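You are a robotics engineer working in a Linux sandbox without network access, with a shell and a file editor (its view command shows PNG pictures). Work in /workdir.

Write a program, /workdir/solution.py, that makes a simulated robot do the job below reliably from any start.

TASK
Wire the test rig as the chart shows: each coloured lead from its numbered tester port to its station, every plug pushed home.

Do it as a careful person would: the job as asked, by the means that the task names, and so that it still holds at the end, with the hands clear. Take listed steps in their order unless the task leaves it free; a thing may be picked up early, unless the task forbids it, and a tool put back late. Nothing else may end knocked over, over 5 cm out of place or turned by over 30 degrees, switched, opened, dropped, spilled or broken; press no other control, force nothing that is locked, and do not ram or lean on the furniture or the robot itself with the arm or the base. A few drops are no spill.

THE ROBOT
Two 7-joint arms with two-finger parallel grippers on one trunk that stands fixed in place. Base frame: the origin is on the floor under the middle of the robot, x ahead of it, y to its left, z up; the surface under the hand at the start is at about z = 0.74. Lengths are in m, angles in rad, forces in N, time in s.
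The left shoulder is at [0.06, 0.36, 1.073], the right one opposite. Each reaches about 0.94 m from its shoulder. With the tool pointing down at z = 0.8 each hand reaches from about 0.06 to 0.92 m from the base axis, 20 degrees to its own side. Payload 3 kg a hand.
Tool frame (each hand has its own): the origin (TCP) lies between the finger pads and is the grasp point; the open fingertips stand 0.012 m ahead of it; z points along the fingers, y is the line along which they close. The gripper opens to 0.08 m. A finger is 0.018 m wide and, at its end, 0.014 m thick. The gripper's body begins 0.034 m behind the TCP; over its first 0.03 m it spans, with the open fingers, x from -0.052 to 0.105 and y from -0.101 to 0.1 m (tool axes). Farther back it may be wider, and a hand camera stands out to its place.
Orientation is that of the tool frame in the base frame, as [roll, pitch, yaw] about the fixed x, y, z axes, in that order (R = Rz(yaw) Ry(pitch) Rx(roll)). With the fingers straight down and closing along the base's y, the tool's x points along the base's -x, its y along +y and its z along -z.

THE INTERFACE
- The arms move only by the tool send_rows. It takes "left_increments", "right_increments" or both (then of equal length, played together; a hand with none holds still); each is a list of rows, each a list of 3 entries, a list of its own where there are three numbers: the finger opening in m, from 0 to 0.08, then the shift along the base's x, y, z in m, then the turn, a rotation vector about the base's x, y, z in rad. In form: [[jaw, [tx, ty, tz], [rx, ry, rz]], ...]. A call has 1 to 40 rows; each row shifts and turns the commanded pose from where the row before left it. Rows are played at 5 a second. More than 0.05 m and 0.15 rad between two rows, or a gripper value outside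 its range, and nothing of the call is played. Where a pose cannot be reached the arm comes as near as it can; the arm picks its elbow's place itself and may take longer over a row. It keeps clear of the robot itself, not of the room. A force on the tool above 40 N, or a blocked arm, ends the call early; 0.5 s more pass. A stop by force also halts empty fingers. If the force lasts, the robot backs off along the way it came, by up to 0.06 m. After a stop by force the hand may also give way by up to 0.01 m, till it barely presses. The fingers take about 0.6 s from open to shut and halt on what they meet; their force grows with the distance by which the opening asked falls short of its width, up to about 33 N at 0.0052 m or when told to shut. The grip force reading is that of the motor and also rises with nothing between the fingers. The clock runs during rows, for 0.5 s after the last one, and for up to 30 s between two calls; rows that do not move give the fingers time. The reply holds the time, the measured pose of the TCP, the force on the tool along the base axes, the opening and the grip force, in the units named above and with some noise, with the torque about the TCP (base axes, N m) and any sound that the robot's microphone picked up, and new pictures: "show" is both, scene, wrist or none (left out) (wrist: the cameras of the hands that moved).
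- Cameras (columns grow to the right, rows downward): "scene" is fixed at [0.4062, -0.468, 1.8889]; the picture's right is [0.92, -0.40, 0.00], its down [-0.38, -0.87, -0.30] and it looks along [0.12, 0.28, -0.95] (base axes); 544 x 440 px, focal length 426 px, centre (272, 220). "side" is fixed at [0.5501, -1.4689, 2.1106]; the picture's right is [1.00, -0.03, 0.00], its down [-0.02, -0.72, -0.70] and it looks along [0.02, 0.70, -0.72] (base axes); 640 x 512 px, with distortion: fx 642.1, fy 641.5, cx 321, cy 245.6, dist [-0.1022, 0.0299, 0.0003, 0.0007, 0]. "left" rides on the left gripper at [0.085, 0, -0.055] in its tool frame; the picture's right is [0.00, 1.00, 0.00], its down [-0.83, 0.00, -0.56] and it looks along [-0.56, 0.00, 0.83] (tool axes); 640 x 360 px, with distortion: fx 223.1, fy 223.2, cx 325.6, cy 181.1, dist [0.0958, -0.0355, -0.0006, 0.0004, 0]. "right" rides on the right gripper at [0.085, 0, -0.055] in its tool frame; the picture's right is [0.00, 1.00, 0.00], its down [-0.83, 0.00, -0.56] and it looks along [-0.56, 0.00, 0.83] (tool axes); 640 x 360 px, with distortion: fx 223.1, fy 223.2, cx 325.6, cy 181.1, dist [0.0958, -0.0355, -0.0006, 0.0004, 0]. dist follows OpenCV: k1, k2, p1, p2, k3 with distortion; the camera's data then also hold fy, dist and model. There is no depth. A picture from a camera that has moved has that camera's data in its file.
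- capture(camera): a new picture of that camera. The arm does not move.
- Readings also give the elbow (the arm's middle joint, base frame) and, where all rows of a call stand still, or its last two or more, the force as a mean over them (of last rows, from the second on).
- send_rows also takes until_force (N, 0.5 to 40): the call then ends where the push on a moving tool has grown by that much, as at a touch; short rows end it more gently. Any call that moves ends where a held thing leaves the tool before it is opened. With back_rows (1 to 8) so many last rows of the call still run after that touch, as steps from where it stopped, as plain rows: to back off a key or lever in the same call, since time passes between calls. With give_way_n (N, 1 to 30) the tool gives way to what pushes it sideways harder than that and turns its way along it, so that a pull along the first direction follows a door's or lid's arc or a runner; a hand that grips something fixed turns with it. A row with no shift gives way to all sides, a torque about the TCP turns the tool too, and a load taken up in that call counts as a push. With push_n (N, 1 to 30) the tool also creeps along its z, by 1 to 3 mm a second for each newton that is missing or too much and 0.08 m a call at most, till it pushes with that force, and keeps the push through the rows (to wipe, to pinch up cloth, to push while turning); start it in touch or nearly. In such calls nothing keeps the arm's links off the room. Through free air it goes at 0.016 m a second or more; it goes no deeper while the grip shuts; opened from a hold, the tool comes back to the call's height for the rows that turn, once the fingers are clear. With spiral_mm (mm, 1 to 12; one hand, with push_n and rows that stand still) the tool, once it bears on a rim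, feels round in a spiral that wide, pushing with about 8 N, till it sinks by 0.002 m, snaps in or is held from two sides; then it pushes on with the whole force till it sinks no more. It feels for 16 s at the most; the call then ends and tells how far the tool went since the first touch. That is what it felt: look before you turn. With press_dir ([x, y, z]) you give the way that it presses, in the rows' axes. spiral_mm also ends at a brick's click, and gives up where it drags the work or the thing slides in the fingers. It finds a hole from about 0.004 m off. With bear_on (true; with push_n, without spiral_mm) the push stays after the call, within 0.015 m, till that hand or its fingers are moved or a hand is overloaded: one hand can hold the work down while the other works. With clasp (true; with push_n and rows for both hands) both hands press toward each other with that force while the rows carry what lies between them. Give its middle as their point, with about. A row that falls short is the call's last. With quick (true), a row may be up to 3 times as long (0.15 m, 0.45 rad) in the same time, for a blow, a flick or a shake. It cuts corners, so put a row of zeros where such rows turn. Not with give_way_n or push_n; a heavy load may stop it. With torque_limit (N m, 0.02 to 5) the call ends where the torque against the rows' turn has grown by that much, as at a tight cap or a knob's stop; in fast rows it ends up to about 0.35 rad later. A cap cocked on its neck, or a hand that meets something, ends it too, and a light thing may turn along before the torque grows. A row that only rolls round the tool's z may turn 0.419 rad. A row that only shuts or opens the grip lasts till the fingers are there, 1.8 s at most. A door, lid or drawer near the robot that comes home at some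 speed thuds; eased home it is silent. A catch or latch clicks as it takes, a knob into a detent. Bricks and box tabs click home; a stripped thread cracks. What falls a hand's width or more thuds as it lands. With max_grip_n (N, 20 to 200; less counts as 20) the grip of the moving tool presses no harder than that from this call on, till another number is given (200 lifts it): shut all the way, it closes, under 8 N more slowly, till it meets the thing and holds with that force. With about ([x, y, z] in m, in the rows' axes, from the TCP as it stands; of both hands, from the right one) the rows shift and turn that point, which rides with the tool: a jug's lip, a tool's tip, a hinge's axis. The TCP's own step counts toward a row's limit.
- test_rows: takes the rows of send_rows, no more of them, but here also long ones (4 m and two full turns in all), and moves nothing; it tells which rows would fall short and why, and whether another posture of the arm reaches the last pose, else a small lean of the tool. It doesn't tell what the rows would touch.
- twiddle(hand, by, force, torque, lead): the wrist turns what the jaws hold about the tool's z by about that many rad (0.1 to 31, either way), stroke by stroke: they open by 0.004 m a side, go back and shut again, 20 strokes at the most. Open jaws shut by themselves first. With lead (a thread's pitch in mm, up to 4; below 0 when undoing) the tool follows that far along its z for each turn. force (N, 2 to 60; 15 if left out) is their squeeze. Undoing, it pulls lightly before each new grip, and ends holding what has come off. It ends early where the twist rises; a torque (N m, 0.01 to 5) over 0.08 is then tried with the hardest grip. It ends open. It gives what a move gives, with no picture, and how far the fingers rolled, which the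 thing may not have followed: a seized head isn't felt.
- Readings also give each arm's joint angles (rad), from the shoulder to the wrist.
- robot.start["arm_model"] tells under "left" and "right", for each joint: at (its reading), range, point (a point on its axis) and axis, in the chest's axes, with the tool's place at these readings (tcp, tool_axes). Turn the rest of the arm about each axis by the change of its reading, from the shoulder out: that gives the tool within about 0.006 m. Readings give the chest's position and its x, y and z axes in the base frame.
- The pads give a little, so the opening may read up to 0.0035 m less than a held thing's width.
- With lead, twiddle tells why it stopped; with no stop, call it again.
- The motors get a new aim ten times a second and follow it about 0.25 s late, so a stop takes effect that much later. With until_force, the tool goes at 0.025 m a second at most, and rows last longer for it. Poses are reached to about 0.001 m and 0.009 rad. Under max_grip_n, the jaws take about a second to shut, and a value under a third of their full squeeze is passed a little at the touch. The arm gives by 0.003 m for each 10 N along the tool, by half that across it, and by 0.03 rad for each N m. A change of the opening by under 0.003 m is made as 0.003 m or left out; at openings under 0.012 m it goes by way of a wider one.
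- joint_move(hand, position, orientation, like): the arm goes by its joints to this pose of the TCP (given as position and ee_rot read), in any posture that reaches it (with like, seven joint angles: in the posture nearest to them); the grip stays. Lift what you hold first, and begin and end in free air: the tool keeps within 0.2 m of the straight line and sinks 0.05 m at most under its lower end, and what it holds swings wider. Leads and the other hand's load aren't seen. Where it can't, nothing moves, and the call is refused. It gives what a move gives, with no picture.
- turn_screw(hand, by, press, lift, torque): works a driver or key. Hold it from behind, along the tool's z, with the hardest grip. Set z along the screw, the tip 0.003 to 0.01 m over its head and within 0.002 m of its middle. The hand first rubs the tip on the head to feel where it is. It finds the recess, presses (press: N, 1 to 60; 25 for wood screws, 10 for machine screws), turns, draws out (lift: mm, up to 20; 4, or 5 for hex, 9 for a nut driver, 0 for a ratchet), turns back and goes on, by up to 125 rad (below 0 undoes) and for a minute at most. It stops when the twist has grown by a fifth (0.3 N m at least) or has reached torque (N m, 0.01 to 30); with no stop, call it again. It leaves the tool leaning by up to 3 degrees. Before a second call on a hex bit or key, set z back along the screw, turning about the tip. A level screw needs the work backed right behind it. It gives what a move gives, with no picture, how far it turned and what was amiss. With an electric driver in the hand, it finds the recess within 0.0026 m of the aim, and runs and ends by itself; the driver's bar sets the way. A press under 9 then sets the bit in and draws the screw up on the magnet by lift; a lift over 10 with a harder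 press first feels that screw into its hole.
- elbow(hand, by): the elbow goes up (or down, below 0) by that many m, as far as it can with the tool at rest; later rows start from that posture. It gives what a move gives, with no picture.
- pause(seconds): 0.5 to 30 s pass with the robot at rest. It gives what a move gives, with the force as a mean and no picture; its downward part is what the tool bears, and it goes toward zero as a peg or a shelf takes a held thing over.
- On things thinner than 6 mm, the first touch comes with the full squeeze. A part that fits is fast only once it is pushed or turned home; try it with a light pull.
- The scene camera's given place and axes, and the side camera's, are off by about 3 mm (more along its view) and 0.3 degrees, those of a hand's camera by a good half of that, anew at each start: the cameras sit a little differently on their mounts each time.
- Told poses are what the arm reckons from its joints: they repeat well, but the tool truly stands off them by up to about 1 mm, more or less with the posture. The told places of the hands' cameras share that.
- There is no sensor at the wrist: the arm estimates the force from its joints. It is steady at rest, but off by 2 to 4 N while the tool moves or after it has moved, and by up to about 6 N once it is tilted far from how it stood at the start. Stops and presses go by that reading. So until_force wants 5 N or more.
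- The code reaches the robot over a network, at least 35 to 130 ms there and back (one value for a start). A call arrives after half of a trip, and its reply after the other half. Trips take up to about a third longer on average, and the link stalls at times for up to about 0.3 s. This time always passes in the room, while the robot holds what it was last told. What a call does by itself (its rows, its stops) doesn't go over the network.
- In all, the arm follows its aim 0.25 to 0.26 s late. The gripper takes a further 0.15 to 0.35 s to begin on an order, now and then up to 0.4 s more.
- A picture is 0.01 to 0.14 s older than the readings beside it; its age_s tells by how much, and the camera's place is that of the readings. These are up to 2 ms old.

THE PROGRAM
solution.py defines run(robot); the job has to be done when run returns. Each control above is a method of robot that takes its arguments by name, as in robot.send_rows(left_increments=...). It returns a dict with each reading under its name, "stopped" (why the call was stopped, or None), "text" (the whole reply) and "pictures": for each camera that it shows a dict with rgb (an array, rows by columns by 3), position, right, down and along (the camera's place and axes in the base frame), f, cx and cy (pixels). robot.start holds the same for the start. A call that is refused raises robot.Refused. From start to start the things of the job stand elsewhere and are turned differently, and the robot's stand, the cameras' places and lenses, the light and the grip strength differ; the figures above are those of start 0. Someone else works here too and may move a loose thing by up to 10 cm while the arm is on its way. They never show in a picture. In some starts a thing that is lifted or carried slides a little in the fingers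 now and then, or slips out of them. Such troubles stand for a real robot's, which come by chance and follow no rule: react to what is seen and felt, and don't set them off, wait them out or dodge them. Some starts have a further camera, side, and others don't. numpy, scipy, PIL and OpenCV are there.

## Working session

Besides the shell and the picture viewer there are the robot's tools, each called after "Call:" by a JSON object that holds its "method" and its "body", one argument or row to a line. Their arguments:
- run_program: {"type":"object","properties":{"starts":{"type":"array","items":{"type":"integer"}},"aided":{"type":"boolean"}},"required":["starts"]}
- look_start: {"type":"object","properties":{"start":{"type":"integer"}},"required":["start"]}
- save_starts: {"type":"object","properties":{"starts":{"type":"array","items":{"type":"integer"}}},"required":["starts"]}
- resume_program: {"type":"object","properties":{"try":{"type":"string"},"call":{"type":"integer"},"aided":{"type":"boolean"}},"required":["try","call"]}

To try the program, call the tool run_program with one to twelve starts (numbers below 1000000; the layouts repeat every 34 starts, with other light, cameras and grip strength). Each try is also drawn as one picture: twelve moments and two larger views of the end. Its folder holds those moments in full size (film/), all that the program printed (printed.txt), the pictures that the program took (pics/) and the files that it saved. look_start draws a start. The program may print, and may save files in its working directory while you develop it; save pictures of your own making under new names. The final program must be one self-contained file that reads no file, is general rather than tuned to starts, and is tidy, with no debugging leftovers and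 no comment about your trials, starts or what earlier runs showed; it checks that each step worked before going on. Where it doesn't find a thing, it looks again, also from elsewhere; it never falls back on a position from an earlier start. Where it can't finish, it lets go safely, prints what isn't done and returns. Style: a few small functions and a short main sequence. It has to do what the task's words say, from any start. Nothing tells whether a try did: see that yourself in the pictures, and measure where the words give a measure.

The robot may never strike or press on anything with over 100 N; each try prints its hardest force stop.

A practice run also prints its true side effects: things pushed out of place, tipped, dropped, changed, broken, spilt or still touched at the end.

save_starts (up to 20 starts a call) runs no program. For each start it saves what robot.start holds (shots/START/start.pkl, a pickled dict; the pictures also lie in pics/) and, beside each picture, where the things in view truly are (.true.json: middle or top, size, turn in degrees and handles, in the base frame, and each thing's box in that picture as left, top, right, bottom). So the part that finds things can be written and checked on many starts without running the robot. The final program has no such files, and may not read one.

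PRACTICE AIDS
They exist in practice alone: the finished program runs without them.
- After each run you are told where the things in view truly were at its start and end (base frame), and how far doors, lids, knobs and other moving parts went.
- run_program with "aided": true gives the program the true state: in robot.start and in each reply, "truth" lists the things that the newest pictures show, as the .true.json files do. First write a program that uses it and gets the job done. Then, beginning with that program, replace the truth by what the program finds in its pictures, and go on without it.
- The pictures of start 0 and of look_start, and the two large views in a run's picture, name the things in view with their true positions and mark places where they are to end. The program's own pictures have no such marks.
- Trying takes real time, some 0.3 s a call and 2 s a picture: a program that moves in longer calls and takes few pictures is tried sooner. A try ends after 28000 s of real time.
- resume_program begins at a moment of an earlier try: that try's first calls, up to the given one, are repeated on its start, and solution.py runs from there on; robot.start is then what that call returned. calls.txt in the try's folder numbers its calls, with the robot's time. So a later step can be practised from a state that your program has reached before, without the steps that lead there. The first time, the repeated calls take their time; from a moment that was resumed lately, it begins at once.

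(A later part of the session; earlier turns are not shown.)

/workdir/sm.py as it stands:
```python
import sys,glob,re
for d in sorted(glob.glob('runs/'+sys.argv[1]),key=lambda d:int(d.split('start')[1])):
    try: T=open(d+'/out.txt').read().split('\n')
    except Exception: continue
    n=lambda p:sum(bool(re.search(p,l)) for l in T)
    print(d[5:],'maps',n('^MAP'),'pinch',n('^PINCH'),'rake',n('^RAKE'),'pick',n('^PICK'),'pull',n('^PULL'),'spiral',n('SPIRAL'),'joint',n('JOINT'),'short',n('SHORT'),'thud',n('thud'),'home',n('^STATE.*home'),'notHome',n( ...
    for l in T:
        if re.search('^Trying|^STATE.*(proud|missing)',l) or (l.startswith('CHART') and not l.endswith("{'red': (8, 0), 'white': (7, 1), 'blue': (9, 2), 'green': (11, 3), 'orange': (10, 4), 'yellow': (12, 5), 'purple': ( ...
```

Call:
{"method": "run_program", "body": {
  "starts": [46,47,48,50,51,52,53,54,55,56,57,71]
}}

```text
start 46: the program ran to its end; ended at 1705 s after 939 calls; force stops 0; side effects: none; picture: runs/022_start46/film.png
truly, at the start (base frame, m): red lead middle [0.536, -0.32, 0.743]; red plug middle [0.563, -0.131, 0.747], turned -10.0 degrees; red plug middle [0.508, -0.509, 0.747], turned 173.0 degrees; white lead middle [0.56, -0.171, 0.743]; white plug middle [0.521, 0.017, 0.747], turned 165.0 degrees; white plug middle [0.595, -0.359, 0.747], turned 18.0 degrees; blue lead middle [0.632, 0.111, 0.743]; blue plug middle [0.646, 0.302, 0.747], turned 3.0 degrees; blue plug middle [0.618, -0.081, 0.747], turned 164.0 degrees; green lead middle [0.7, -0.355, 0.744]; green plug middle [0.673, -0.167, 0.747], turned -69.0 degrees; green plug middle [0.721, -0.545, 0.747], turned -153.0 degrees; orange lead middle [0.689, -0.27, 0.743]; orange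 plug middle [0.704, -0.08, 0.747], turned -18.0 degrees; orange plug middle [0.675, -0.459, 0.747], turned -173.0 degrees; yellow lead middle [0.479, 0.134, 0.743]
truly, at the end (base frame, m): red lead middle [0.664, 0.154, 0.759]; red plug middle [0.76, 0.08, 0.78], turned 91.0 degrees; red plug middle [0.759, 0.22, 0.781], turned -30.0 degrees; white lead middle [0.683, 0.166, 0.757]; white plug middle [0.76, 0.29, 0.78], turned 68.0 degrees; white plug middle [0.76, 0.04, 0.78], turned -100.0 degrees; blue lead middle [0.665, 0.077, 0.757]; blue plug middle [0.76, 0.15, 0.78], turned 122.0 degrees; blue plug middle [0.76, 0.0, 0.781], turned -80.0 degrees; green lead middle [0.686, -0.172, 0.758]; green plug middle [0.76, -0.04, 0.78], turned -89.0 degrees; green plug middle [0.76, -0.3, 0.78], turned -80.0 degrees; orange lead middle [0.713, -0.139, 0.768]; orange plug middle [0.76, -0.23, 0.78], turned 88.0 degrees; orange plug middle [0.76, -0.08, 0.78], turned 90.0 degrees; yellow lead middle [0.685, -0.248, 0.757]
All leads are wired as the chart shows.

start 47: the program ran to its end; ended at 1752 s after 1003 calls; force stops 0; side effects: none; picture: runs/022_start47/film.png
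truly, at the start (base frame, m): red lead middle [0.489, -0.214, 0.743]; red plug middle [0.453, -0.026, 0.747], turned 16.0 degrees; red plug middle [0.523, -0.403, 0.747], turned -175.0 degrees; white lead middle [0.552, -0.323, 0.743]; white plug middle [0.499, -0.139, 0.747], turned 20.0 degrees; white plug middle [0.603, -0.508, 0.747], turned -173.0 degrees; blue lead middle [0.671, 0.179, 0.743]; blue plug middle [0.721, 0.364, 0.747], turned -8.0 degrees; blue plug middle [0.62, -0.006, 0.747], turned 153.0 degrees; green lead middle [0.754, -0.415, 0.743]; green plug middle [0.736, -0.224, 0.747], turned -177.0 degrees; green plug middle [0.77, -0.606, 0.747], turned 179.0 degrees; orange lead middle [0.721, -0.318, 0.743]; orange plug middle [0.744, -0.128, 0.747], turned -2.0 degrees; orange plug middle [0.72, -0.511, 0.747], turned 166.0 degrees; yellow lead middle [0.559, 0.077, 0.743]
truly, at the end (base frame, m): red lead middle [0.665, 0.099, 0.757]; red plug middle [0.759, 0.17, 0.781], turned -180.0 degrees; red plug middle [0.76, 0.03, 0.78], turned -59.0 degrees; white lead middle [0.682, 0.116, 0.763]; white plug middle [0.76, -0.01, 0.781], turned 94.0 degrees; white plug middle [0.76, 0.24, 0.78], turned 98.0 degrees; blue lead middle [0.665, 0.029, 0.758]; blue plug middle [0.76, 0.1, 0.78], turned -174.0 degrees; blue plug middle [0.76, -0.05, 0.78], turned -87.0 degrees; green lead middle [0.684, -0.22, 0.765]; green plug middle [0.76, -0.35, 0.78], turned 102.0 degrees; green plug middle [0.76, -0.09, 0.78], turned -69.0 degrees; orange lead middle [0.663, -0.205, 0.756]; orange plug middle [0.76, -0.28, 0.78], turned -62.0 degrees; orange plug middle [0.76, -0.13, 0.779], turned 97.0 degrees; yellow lead middle [0.685, -0.298, 0.757]
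All leads are wired as the chart shows.

start 48: the program ran to its end; ended at 2052 s after 1177 calls; force stops 0; side effects: none; picture: runs/022_start48/film.png
truly, at the start (base frame, m): red lead middle [0.505, -0.481, 0.743]; red plug middle [0.515, -0.289, 0.747], turned 5.0 degrees; red plug middle [0.495, -0.672, 0.747], turned 177.0 degrees; white lead middle [0.489, -0.402, 0.743]; white plug middle [0.496, -0.21, 0.747], turned -3.0 degrees; white plug middle [0.483, -0.593, 0.747], turned 59.0 degrees; blue lead middle [0.46, -0.022, 0.743]; blue plug middle [0.5, 0.165, 0.747], turned -5.0 degrees; blue plug middle [0.418, -0.21, 0.747], turned 156.0 degrees; green lead middle [0.639, -0.377, 0.743]; green plug middle [0.687, -0.193, 0.747], turned -55.0 degrees; green plug middle [0.59, -0.561, 0.747], turned 176.0 degrees; orange lead middle [0.646, -0.391, 0.744]; orange plug middle [0.597, -0.206, 0.747], turned 15.0 degrees; orange plug middle [0.664, -0.58, 0.747], turned 170.0 degrees; yellow lead middle [0.641, 0.183, 0.743]
truly, at the end (base frame, m): red lead middle [0.614, 0.004, 0.759]; red plug middle [0.71, -0.07, 0.78], turned 91.0 degrees; red plug middle [0.71, 0.07, 0.78], turned 70.0 degrees; white lead middle [0.634, 0.016, 0.759]; white plug middle [0.71, -0.11, 0.78], turned 88.0 degrees; white plug middle [0.71, 0.139, 0.78], turned 87.0 degrees; blue lead middle [0.615, -0.074, 0.758]; blue plug middle [0.71, 0.0, 0.78], turned 119.0 degrees; blue plug middle [0.71, -0.151, 0.78], turned -26.0 degrees; green lead middle [0.635, -0.321, 0.763]; green plug middle [0.71, -0.19, 0.78], turned -91.0 degrees; green plug middle [0.709, -0.45, 0.78], turned -86.0 degrees; orange lead middle [0.616, -0.309,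 0.758]; orange plug middle [0.71, -0.23, 0.78], turned 88.0 degrees; orange plug middle [0.71, -0.38, 0.78], turned 175.0 degrees; yellow lead middle [0.632, -0.397, 0.761]
All leads are wired as the chart shows.

start 50: the program ran to its end; ended at 1947 s after 1089 calls; force stops 0; side effects: none; picture: runs/022_start50/film.png
truly, at the start (base frame, m): red lead middle [0.59, -0.407, 0.743]; red plug middle [0.557, -0.219, 0.747], turned 20.0 degrees; red plug middle [0.622, -0.597, 0.747], turned -175.0 degrees; white lead middle [0.557, -0.318, 0.745]; white plug middle [0.575, -0.127, 0.747], turned 172.0 degrees; white plug middle [0.531, -0.508, 0.747], turned -6.0 degrees; blue lead middle [0.567, 0.136, 0.743]; blue plug middle [0.526, 0.323, 0.747], turned 19.0 degrees; blue plug middle [0.607, -0.051, 0.747], turned -180.0 degrees; green lead middle [0.72, -0.274, 0.743]; green plug middle [0.719, -0.082, 0.747], turned 4.0 degrees; green plug middle [0.72, -0.466, 0.747], turned 172.0 degrees; orange lead middle [0.689, -0.347, 0.743]; orange plug middle [0.695, -0.156, 0.747], turned 1.0 degrees; orange plug middle [0.681, -0.539, 0.747], turned 170.0 degrees; yellow lead middle [0.649, 0.204, 0.744]
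truly, at the end (base frame, m): red lead middle [0.664, 0.1, 0.757]; red plug middle [0.76, 0.17, 0.78], turned 98.0 degrees; red plug middle [0.76, 0.03, 0.78], turned -63.0 degrees; white lead middle [0.683, 0.115, 0.758]; white plug middle [0.76, 0.24, 0.78], turned -92.0 degrees; white plug middle [0.76, -0.01, 0.78], turned -88.0 degrees; blue lead middle [0.665, 0.027, 0.756]; blue plug middle [0.76, 0.1, 0.78], turned 113.0 degrees; blue plug middle [0.76, -0.05, 0.78], turned -90.0 degrees; green lead middle [0.685, -0.223, 0.765]; green plug middle [0.76, -0.35, 0.78], turned 91.0 degrees; green plug middle [0.76, -0.09, 0.78], turned 88.0 degrees; orange lead middle [0.664, -0.198, 0.758]; orange plug middle [0.76, -0.13, 0.78], turned -91.0 degrees; orange plug middle [0.76, -0.28, 0.78], turned -89.0 degrees; yellow lead middle [0.682, -0.296, 0.76]
All leads are wired as the chart shows.

start 51: the program ran to its end; ended at 1926 s after 1072 calls; force stops 0; side effects: none; picture: runs/022_start51/film.png
truly, at the start (base frame, m): red lead middle [0.463, -0.197, 0.743]; red plug middle [0.424, -0.009, 0.747], turned 17.0 degrees; red plug middle [0.5, -0.385, 0.747], turned -175.0 degrees; white lead middle [0.534, -0.313, 0.743]; white plug middle [0.547, -0.121, 0.747], turned 0.0 degrees; white plug middle [0.519, -0.504, 0.747], turned 167.0 degrees; blue lead middle [0.647, 0.284, 0.743]; blue plug middle [0.607, 0.471, 0.747], turned 15.0 degrees; blue plug middle [0.685, 0.095, 0.747], turned 171.0 degrees; green lead middle [0.59, -0.199, 0.743]; green plug middle [0.585, -0.008, 0.747], turned 5.0 degrees; green plug middle [0.593, -0.391, 0.747], turned 173.0 degrees; orange lead middle [0.658, -0.329, 0.743]; orange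 plug middle [0.683, -0.139, 0.747], turned -4.0 degrees; orange plug middle [0.632, -0.519, 0.747], turned 165.0 degrees; yellow lead middle [0.448, 0.098, 0.743]
truly, at the end (base frame, m): red lead middle [0.614, 0.149, 0.758]; red plug middle [0.71, 0.22, 0.78], turned -165.0 degrees; red plug middle [0.71, 0.08, 0.78], turned 65.0 degrees; white lead middle [0.634, 0.167, 0.76]; white plug middle [0.71, 0.04, 0.78], turned 109.0 degrees; white plug middle [0.71, 0.29, 0.78], turned -99.0 degrees; blue lead middle [0.616, 0.08, 0.758]; blue plug middle [0.71, 0.0, 0.78], turned 92.0 degrees; blue plug middle [0.71, 0.15, 0.78], turned -18.0 degrees; green lead middle [0.637, -0.175, 0.764]; green plug middle [0.71, -0.3, 0.78], turned -94.0 degrees; green plug middle [0.709, -0.04, 0.781], turned 52.0 degrees; orange lead middle [0.615, -0.161, 0.758]; orange plug middle [0.709, -0.23, 0.78], turned 174.0 degrees; orange plug middle [0.71, -0.08, 0.781], turned 84.0 degrees; yellow lead middle [0.635, -0.248, 0.758]
All leads are wired as the chart shows.

start 52: the program ran to its end; ended at 1822 s after 1058 calls; force stops 0; side effects: none; picture: runs/022_start52/film.png
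truly, at the start (base frame, m): red lead middle [0.419, -0.318, 0.743]; red plug middle [0.471, -0.133, 0.747], turned -10.0 degrees; red plug middle [0.366, -0.502, 0.747], turned 158.0 degrees; white lead middle [0.555, -0.381, 0.743]; white plug middle [0.566, -0.189, 0.747], turned 0.0 degrees; white plug middle [0.542, -0.572, 0.747], turned 168.0 degrees; blue lead middle [0.633, 0.071, 0.744]; blue plug middle [0.689, 0.253, 0.747], turned -22.0 degrees; blue plug middle [0.586, -0.114, 0.747], turned -14.0 degrees; green lead middle [0.636, -0.306, 0.743]; green plug middle [0.657, -0.115, 0.747], turned -2.0 degrees; green plug middle [0.614, -0.496, 0.747], turned 165.0 degrees; orange lead middle [0.657, -0.436, 0.743]; orange plug middle [0.677, -0.246, 0.747], turned -3.0 degrees; orange plug middle [0.635, -0.627, 0.747], turned 166.0 degrees; yellow lead middle [0.651, 0.17, 0.745]
truly, at the end (base frame, m): red lead middle [0.614, 0.054, 0.758]; red plug middle [0.71, -0.021, 0.78], turned 91.0 degrees; red plug middle [0.71, 0.12, 0.78], turned -70.0 degrees; white lead middle [0.636, 0.067, 0.757]; white plug middle [0.71, -0.06, 0.78], turned 93.0 degrees; white plug middle [0.71, 0.19, 0.78], turned -128.0 degrees; blue lead middle [0.616, -0.03, 0.756]; blue plug middle [0.71, 0.05, 0.78], turned 104.0 degrees; blue plug middle [0.71, -0.1, 0.78], turned -89.0 degrees; green lead middle [0.635, -0.269, 0.768]; green plug middle [0.71, -0.4, 0.78], turned -87.0 degrees; green plug middle [0.71, -0.14, 0.781], turned -94.0 degrees; orange lead middle [0.615, -0.256, 0.756]; orange plug middle [0.71, -0.18, 0.78], turned -91.0 degrees; orange plug middle [0.71, -0.33, 0.78], turned -91.0 degrees; yellow lead middle [0.634, -0.348, 0.763]
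All leads are wired as the chart shows.

start 53: the program ran to its end; ended at 1623 s after 910 calls; force stops 0; side effects: none; picture: runs/022_start53/film.png
truly, at the start (base frame, m): red lead middle [0.517, -0.309, 0.743]; red plug middle [0.461, -0.126, 0.747], turned 27.0 degrees; red plug middle [0.573, -0.493, 0.747], turned -169.0 degrees; white lead middle [0.458, -0.145, 0.745]; white plug middle [0.487, 0.045, 0.747], turned 41.0 degrees; white plug middle [0.413, -0.332, 0.747], turned 164.0 degrees; blue lead middle [0.589, 0.162, 0.743]; blue plug middle [0.651, 0.343, 0.747], turned -120.0 degrees; blue plug middle [0.527, -0.019, 0.747], turned -24.0 degrees; green lead middle [0.527, -0.145, 0.743]; green plug middle [0.461, 0.028, 0.748], turned -126.0 degrees; green plug middle [0.534, -0.334, 0.747], turned -8.0 degrees; orange lead middle [0.68, -0.236, 0.743]; orange plug middle [0.674, -0.045, 0.747], turned 5.0 degrees; orange plug middle [0.685, -0.428, 0.747], turned 174.0 degrees; yellow lead middle [0.428, 0.169, 0.743]
truly, at the end (base frame, m): red lead middle [0.614, 0.2, 0.758]; red plug middle [0.71, 0.27, 0.78], turned -103.0 degrees; red plug middle [0.71, 0.13, 0.78], turned -69.0 degrees; white lead middle [0.632, 0.216, 0.759]; white plug middle [0.71, 0.34, 0.78], turned -141.0 degrees; white plug middle [0.71, 0.09, 0.78], turned -90.0 degrees; blue lead middle [0.615, 0.133, 0.762]; blue plug middle [0.71, 0.2, 0.781], turned -55.0 degrees; blue plug middle [0.71, 0.05, 0.78], turned 94.0 degrees; green lead middle [0.637, -0.121, 0.757]; green plug middle [0.71, 0.01, 0.78], turned -102.0 degrees; green plug middle [0.71, -0.25, 0.78], turned 76.0 degrees; orange lead middle [0.615, -0.114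, 0.759]; orange plug middle [0.71, -0.18, 0.781], turned -167.0 degrees; orange plug middle [0.71, -0.03, 0.781], turned 86.0 degrees; yellow lead middle [0.632, -0.196, 0.758]
All leads are wired as the chart shows.

start 54: the program ran to its end; ended at 1931 s after 1108 calls; force stops 0; side effects: none; picture: runs/022_start54/film.png
truly, at the start (base frame, m): red lead middle [0.451, -0.372, 0.743]; red plug middle [0.387, -0.191, 0.747], turned 25.0 degrees; red plug middle [0.514, -0.553, 0.747], turned -167.0 degrees; white lead middle [0.524, -0.372, 0.743]; white plug middle [0.491, -0.183, 0.747], turned 14.0 degrees; white plug middle [0.557, -0.561, 0.747], turned -178.0 degrees; blue lead middle [0.695, 0.112, 0.743]; blue plug middle [0.697, 0.304, 0.747], turned 6.0 degrees; blue plug middle [0.69, -0.079, 0.747], turned 167.0 degrees; green lead middle [0.677, -0.447, 0.743]; green plug middle [0.678, -0.255, 0.747], turned 4.0 degrees; green plug middle [0.676, -0.638, 0.747], turned 171.0 degrees; orange lead middle [0.65, -0.332, 0.743]; orange plug middle [0.655, -0.14, 0.747], turned 2.0 degrees; orange plug middle [0.644, -0.524, 0.747], turned 171.0 degrees; yellow lead middle [0.502, 0.083, 0.743]
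truly, at the end (base frame, m): red lead middle [0.614, 0.05, 0.757]; red plug middle [0.71, 0.12, 0.78], turned 125.0 degrees; red plug middle [0.71, -0.02, 0.78], turned -86.0 degrees; white lead middle [0.633, 0.065, 0.758]; white plug middle [0.71, 0.19, 0.78], turned 53.0 degrees; white plug middle [0.71, -0.06, 0.78], turned 103.0 degrees; blue lead middle [0.616, -0.02, 0.758]; blue plug middle [0.71, -0.1, 0.78], turned 89.0 degrees; blue plug middle [0.71, 0.05, 0.78], turned -86.0 degrees; green lead middle [0.636, -0.273, 0.763]; green plug middle [0.71, -0.4, 0.78], turned 90.0 degrees; green plug middle [0.71, -0.14, 0.78], turned 88.0 degrees; orange lead middle [0.616, -0.245, 0.756]; orange plug middle [0.709, -0.18, 0.78], turned -91.0 degrees; orange plug middle [0.71, -0.33, 0.78], turned -179.0 degrees; yellow lead middle [0.632, -0.339, 0.763]
All leads are wired as the chart shows.

start 55: the program ran to its end; ended at 1874 s after 1116 calls; force stops 0; side effects: none; picture: runs/022_start55/film.png
truly, at the start (base frame, m): red lead middle [0.479, -0.313, 0.743]; red plug middle [0.462, -0.122, 0.747], turned 11.0 degrees; red plug middle [0.494, -0.504, 0.747], turned 179.0 degrees; white lead middle [0.535, -0.292, 0.743]; white plug middle [0.531, -0.1, 0.747], turned 5.0 degrees; white plug middle [0.538, -0.483, 0.747], turned 173.0 degrees; blue lead middle [0.607, 0.281, 0.743]; blue plug middle [0.617, 0.472, 0.747], turned 4.0 degrees; blue plug middle [0.595, 0.09, 0.747], turned 165.0 degrees; green lead middle [0.597, -0.257, 0.743]; green plug middle [0.611, -0.065, 0.747], turned 0.0 degrees; green plug middle [0.581, -0.448, 0.747], turned 167.0 degrees; orange lead middle [0.662, -0.247, 0.743];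 orange plug middle [0.659, -0.055, 0.747], turned 4.0 degrees; orange plug middle [0.665, -0.439, 0.747], turned 174.0 degrees; yellow lead middle [0.514, 0.209, 0.743]
truly, at the end (base frame, m): red lead middle [0.614, 0.152, 0.757]; red plug middle [0.71, 0.22, 0.78], turned -90.0 degrees; red plug middle [0.71, 0.08, 0.781], turned -77.0 degrees; white lead middle [0.633, 0.165, 0.756]; white plug middle [0.709, 0.29, 0.779], turned -1.0 degrees; white plug middle [0.71, 0.04, 0.779], turned -130.0 degrees; blue lead middle [0.615, 0.078, 0.759]; blue plug middle [0.71, 0.0, 0.78], turned -92.0 degrees; blue plug middle [0.71, 0.15, 0.78], turned -45.0 degrees; green lead middle [0.639, -0.173, 0.756]; green plug middle [0.71, -0.3, 0.779], turned -31.0 degrees; green plug middle [0.71, -0.04, 0.78], turned 90.0 degrees; orange lead middle [0.615, -0.168, 0.759]; orange plug middle [0.71, -0.23, 0.78], turned -178.0 degrees; orange plug middle [0.71, -0.08, 0.78], turned 90.0 degrees; yellow lead middle [0.633, -0.246, 0.757]
All leads are wired as the chart shows.

start 56: the program ran to its end; ended at 2225 s after 1240 calls; force stops 0; side effects: none; picture: runs/022_start56/film.png
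truly, at the start (base frame, m): red lead middle [0.571, -0.46, 0.743]; red plug middle [0.578, -0.269, 0.747], turned 4.0 degrees; red plug middle [0.563, -0.652, 0.747], turned 172.0 degrees; white lead middle [0.625, -0.449, 0.743]; white plug middle [0.616, -0.258, 0.747], turned 6.0 degrees; white plug middle [0.632, -0.641, 0.747], turned 174.0 degrees; blue lead middle [0.517, 0.019, 0.743]; blue plug middle [0.507, 0.211, 0.747], turned 10.0 degrees; blue plug middle [0.526, -0.172, 0.747], turned 171.0 degrees; green lead middle [0.733, -0.302, 0.743]; green plug middle [0.722, -0.111, 0.747], turned 7.0 degrees; green plug middle [0.744, -0.494, 0.747], turned 6.0 degrees; orange lead middle [0.719, -0.409, 0.743]; orange plug middle [0.7, -0.218, 0.747], turned 20.0 degrees; orange plug middle [0.754, -0.598, 0.747], turned -176.0 degrees; yellow lead middle [0.591, 0.042, 0.743]
truly, at the end (base frame, m): red lead middle [0.664, 0.053, 0.759]; red plug middle [0.76, -0.02, 0.78], turned 88.0 degrees; red plug middle [0.76, 0.12, 0.781], turned 5.0 degrees; white lead middle [0.683, 0.066, 0.758]; white plug middle [0.76, 0.19, 0.78], turned 79.0 degrees; white plug middle [0.76, -0.06, 0.78], turned -132.0 degrees; blue lead middle [0.665, -0.021, 0.759]; blue plug middle [0.76, -0.1, 0.781], turned 96.0 degrees; blue plug middle [0.76, 0.049, 0.78], turned 101.0 degrees; green lead middle [0.688, -0.268, 0.766]; green plug middle [0.76, -0.4, 0.78], turned -91.0 degrees; green plug middle [0.76, -0.14, 0.78], turned -90.0 degrees; orange lead middle [0.666, -0.263, 0.755]; orange plug middle [0.76, -0.18, 0.78], turned -90.0 degrees; orange plug middle [0.76, -0.33, 0.78], turned 96.0 degrees; yellow lead middle [0.685, -0.348, 0.758]
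All leads are wired as the chart shows.

start 57: the program ran to its end; ended at 1910 s after 1048 calls; force stops 0; side effects: none; picture: runs/022_start57/film.png
truly, at the start (base frame, m): red lead middle [0.502, -0.208, 0.743]; red plug middle [0.486, -0.017, 0.747], turned 10.0 degrees; red plug middle [0.518, -0.4, 0.747], turned 179.0 degrees; white lead middle [0.586, -0.408, 0.744]; white plug middle [0.569, -0.219, 0.747], turned -166.0 degrees; white plug middle [0.598, -0.599, 0.747], turned -174.0 degrees; blue lead middle [0.685, 0.173, 0.743]; blue plug middle [0.701, 0.364, 0.747], turned 0.0 degrees; blue plug middle [0.668, -0.018, 0.747], turned 168.0 degrees; green lead middle [0.569, -0.3, 0.743]; green plug middle [0.536, -0.111, 0.747], turned 41.0 degrees; green plug middle [0.602, -0.489, 0.747], turned 22.0 degrees; orange lead middle [0.67, -0.284, 0.743]; orange plug middle [0.669, -0.092, 0.747], turned 4.0 degrees; orange plug middle [0.67, -0.476, 0.747], turned 173.0 degrees; yellow lead middle [0.633, 0.075, 0.743]
truly, at the end (base frame, m): red lead middle [0.614, 0.098, 0.757]; red plug middle [0.71, 0.17, 0.78], turned -94.0 degrees; red plug middle [0.71, 0.03, 0.78], turned 81.0 degrees; white lead middle [0.632, 0.116, 0.762]; white plug middle [0.71, -0.01, 0.78], turned 85.0 degrees; white plug middle [0.71, 0.24, 0.78], turned 107.0 degrees; blue lead middle [0.615, 0.028, 0.758]; blue plug middle [0.709, -0.05, 0.781], turned 107.0 degrees; blue plug middle [0.71, 0.1, 0.78], turned -90.0 degrees; green lead middle [0.636, -0.222, 0.764]; green plug middle [0.71, -0.35, 0.78], turned -84.0 degrees; green plug middle [0.71, -0.09, 0.78], turned 78.0 degrees; orange lead middle [0.615, -0.214, 0.759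]; orange plug middle [0.709, -0.28, 0.781], turned -172.0 degrees; orange plug middle [0.71, -0.13, 0.78], turned 90.0 degrees; yellow lead middle [0.635, -0.298, 0.757]
All leads are wired as the chart shows.

start 71: the program ran to its end; ended at 1771 s after 1019 calls; force stops 0; side effects: none; picture: runs/022_start71/film.png
truly, at the start (base frame, m): red lead middle [0.438, -0.212, 0.743]; red plug middle [0.448, -0.02, 0.747], turned 2.0 degrees; red plug middle [0.426, -0.403, 0.747], turned 171.0 degrees; white lead middle [0.54, -0.259, 0.743]; white plug middle [0.564, -0.069, 0.747], turned -3.0 degrees; white plug middle [0.515, -0.45, 0.747], turned 164.0 degrees; blue lead middle [0.69, 0.215, 0.743]; blue plug middle [0.682, 0.406, 0.747], turned 8.0 degrees; blue plug middle [0.696, 0.023, 0.747], turned 175.0 degrees; green lead middle [0.706, -0.336, 0.743]; green plug middle [0.683, -0.146, 0.747], turned 11.0 degrees; green plug middle [0.728, -0.527, 0.747], turned 178.0 degrees; orange lead middle [0.6, -0.153, 0.743]; orange plug middle [0.569, 0.036, 0.747], turned 13.0 degrees; orange plug middle [0.63, -0.343, 0.747], turned -178.0 degrees; yellow lead middle [0.477, 0.274, 0.743]
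truly, at the end (base frame, m): red lead middle [0.615, 0.199, 0.755]; red plug middle [0.71, 0.27, 0.78], turned 83.0 degrees; red plug middle [0.71, 0.129, 0.779], turned -112.0 degrees; white lead middle [0.631, 0.215, 0.762]; white plug middle [0.71, 0.34, 0.78], turned 41.0 degrees; white plug middle [0.71, 0.09, 0.78], turned -90.0 degrees; blue lead middle [0.614, 0.123, 0.761]; blue plug middle [0.71, 0.2, 0.78], turned -89.0 degrees; blue plug middle [0.71, 0.05, 0.781], turned -86.0 degrees; green lead middle [0.634, -0.118, 0.762]; green plug middle [0.71, -0.25, 0.78], turned -107.0 degrees; green plug middle [0.71, 0.01, 0.78], turned 81.0 degrees; orange lead middle [0.616, -0.11, 0.758]; orange plug middle [0.71, -0.18, 0.78], turned 177.0 degrees; orange plug middle [0.71, -0.03, 0.78], turned 89.0 degrees; yellow lead middle [0.634, -0.197, 0.759]
All leads are wired as the chart shows.
```

```bash
cd /workdir; ls; cat build.sh; ls runs | tail -30
```

```text
build.sh
exp
geo.py
ins.py
lib0.py
maps.py
mont.py
pics
ridges.pkl
rigs.pkl
runs
shots
show.py
sm.py
solution.py
src
src_v1
src_v2
src_v3
src_v4
start0
t10.py
t11.py
t12.py
t13.py
t14.py
t15.py
t16.py
t17.py
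t18.py
t2.py
t3.py
t4.py
t5.py
t6.py
t7.py
t8.py
t9.py
t_rig.py
tl.py
v
#!/bin/bash
cd /workdir; cat src/*.py "$@" > solution.py; python -c "import ast;ast.parse(open('solution.py').read())"; wc -l solution.py
020_start18
020_start19
020_start20
020_start21
020_start22
020_start23
021_start34
021_start35
021_start36
021_start37
021_start38
021_start39
021_start40
021_start41
021_start42
021_start43
021_start44
021_start45
022_start46
022_start47
022_start48
022_start50
022_start51
022_start52
022_start53
022_start54
022_start55
022_start56
022_start57
022_start71
```

```bash
cd /workdir; python sm.py '022_*' 2>&1 | tail -40; grep -E '^   !!' runs/022*/out.txt | grep -v " pop$" | head -40
```

```text
022_start46 maps 19 pinch 4 rake 1 pick 14 pull 0 spiral 0 joint 3 short 1 thud 0 home 14 notHome 1 | All leads are wired as the chart shows. real 1438
      STATE 0 proud
022_start47 maps 22 pinch 5 rake 3 pick 14 pull 0 spiral 0 joint 3 short 1 thud 0 home 14 notHome 0 | All leads are wired as the chart shows. real 1482
022_start48 maps 25 pinch 7 rake 0 pick 16 pull 2 spiral 0 joint 3 short 2 thud 0 home 16 notHome 0 | All leads are wired as the chart shows. real 1783
022_start50 maps 24 pinch 7 rake 1 pick 16 pull 0 spiral 0 joint 2 short 2 thud 0 home 14 notHome 1 | All leads are wired as the chart shows. real 1618
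      Trying anew: the arm fell short
      Trying anew: the arm fell short
      STATE 6 proud
022_start51 maps 23 pinch 5 rake 0 pick 16 pull 2 spiral 0 joint 3 short 0 thud 0 home 16 notHome 0 | All leads are wired as the chart shows. real 1591
022_start52 maps 23 pinch 6 rake 1 pick 15 pull 1 spiral 0 joint 3 short 0 thud 0 home 15 notHome 0 | All leads are wired as the chart shows. real 1586
022_start53 maps 19 pinch 4 rake 1 pick 14 pull 0 spiral 0 joint 2 short 0 thud 0 home 14 notHome 0 | All leads are wired as the chart shows. real 1323
022_start54 maps 25 pinch 6 rake 2 pick 16 pull 1 spiral 0 joint 2 short 2 thud 0 home 15 notHome 0 | All leads are wired as the chart shows. real 1636
      Trying anew: the arm fell short
022_start55 maps 24 pinch 6 rake 2 pick 15 pull 1 spiral 0 joint 3 short 0 thud 0 home 15 notHome 0 | All leads are wired as the chart shows. real 1655
022_start56 maps 28 pinch 6 rake 2 pick 17 pull 3 spiral 0 joint 5 short 0 thud 0 home 17 notHome 0 | All leads are wired as the chart shows. real 1847
022_start57 maps 24 pinch 7 rake 1 pick 16 pull 0 spiral 0 joint 5 short 2 thud 0 home 14 notHome 0 | All leads are wired as the chart shows. real 1513
      Trying anew: the arm fell short
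      Trying anew: the arm fell short
022_start71 maps 22 pinch 6 rake 2 pick 14 pull 0 spiral 0 joint 2 short 0 thud 0 home 14 notHome 1 | All leads are wired as the chart shows. real 1513
      STATE 0 proud
runs/022_start47/out.txt:   !! 230.9 stopped in row 10 (right hand): the force on the tool changed by as much as was asked; the commanded pose now  None
```

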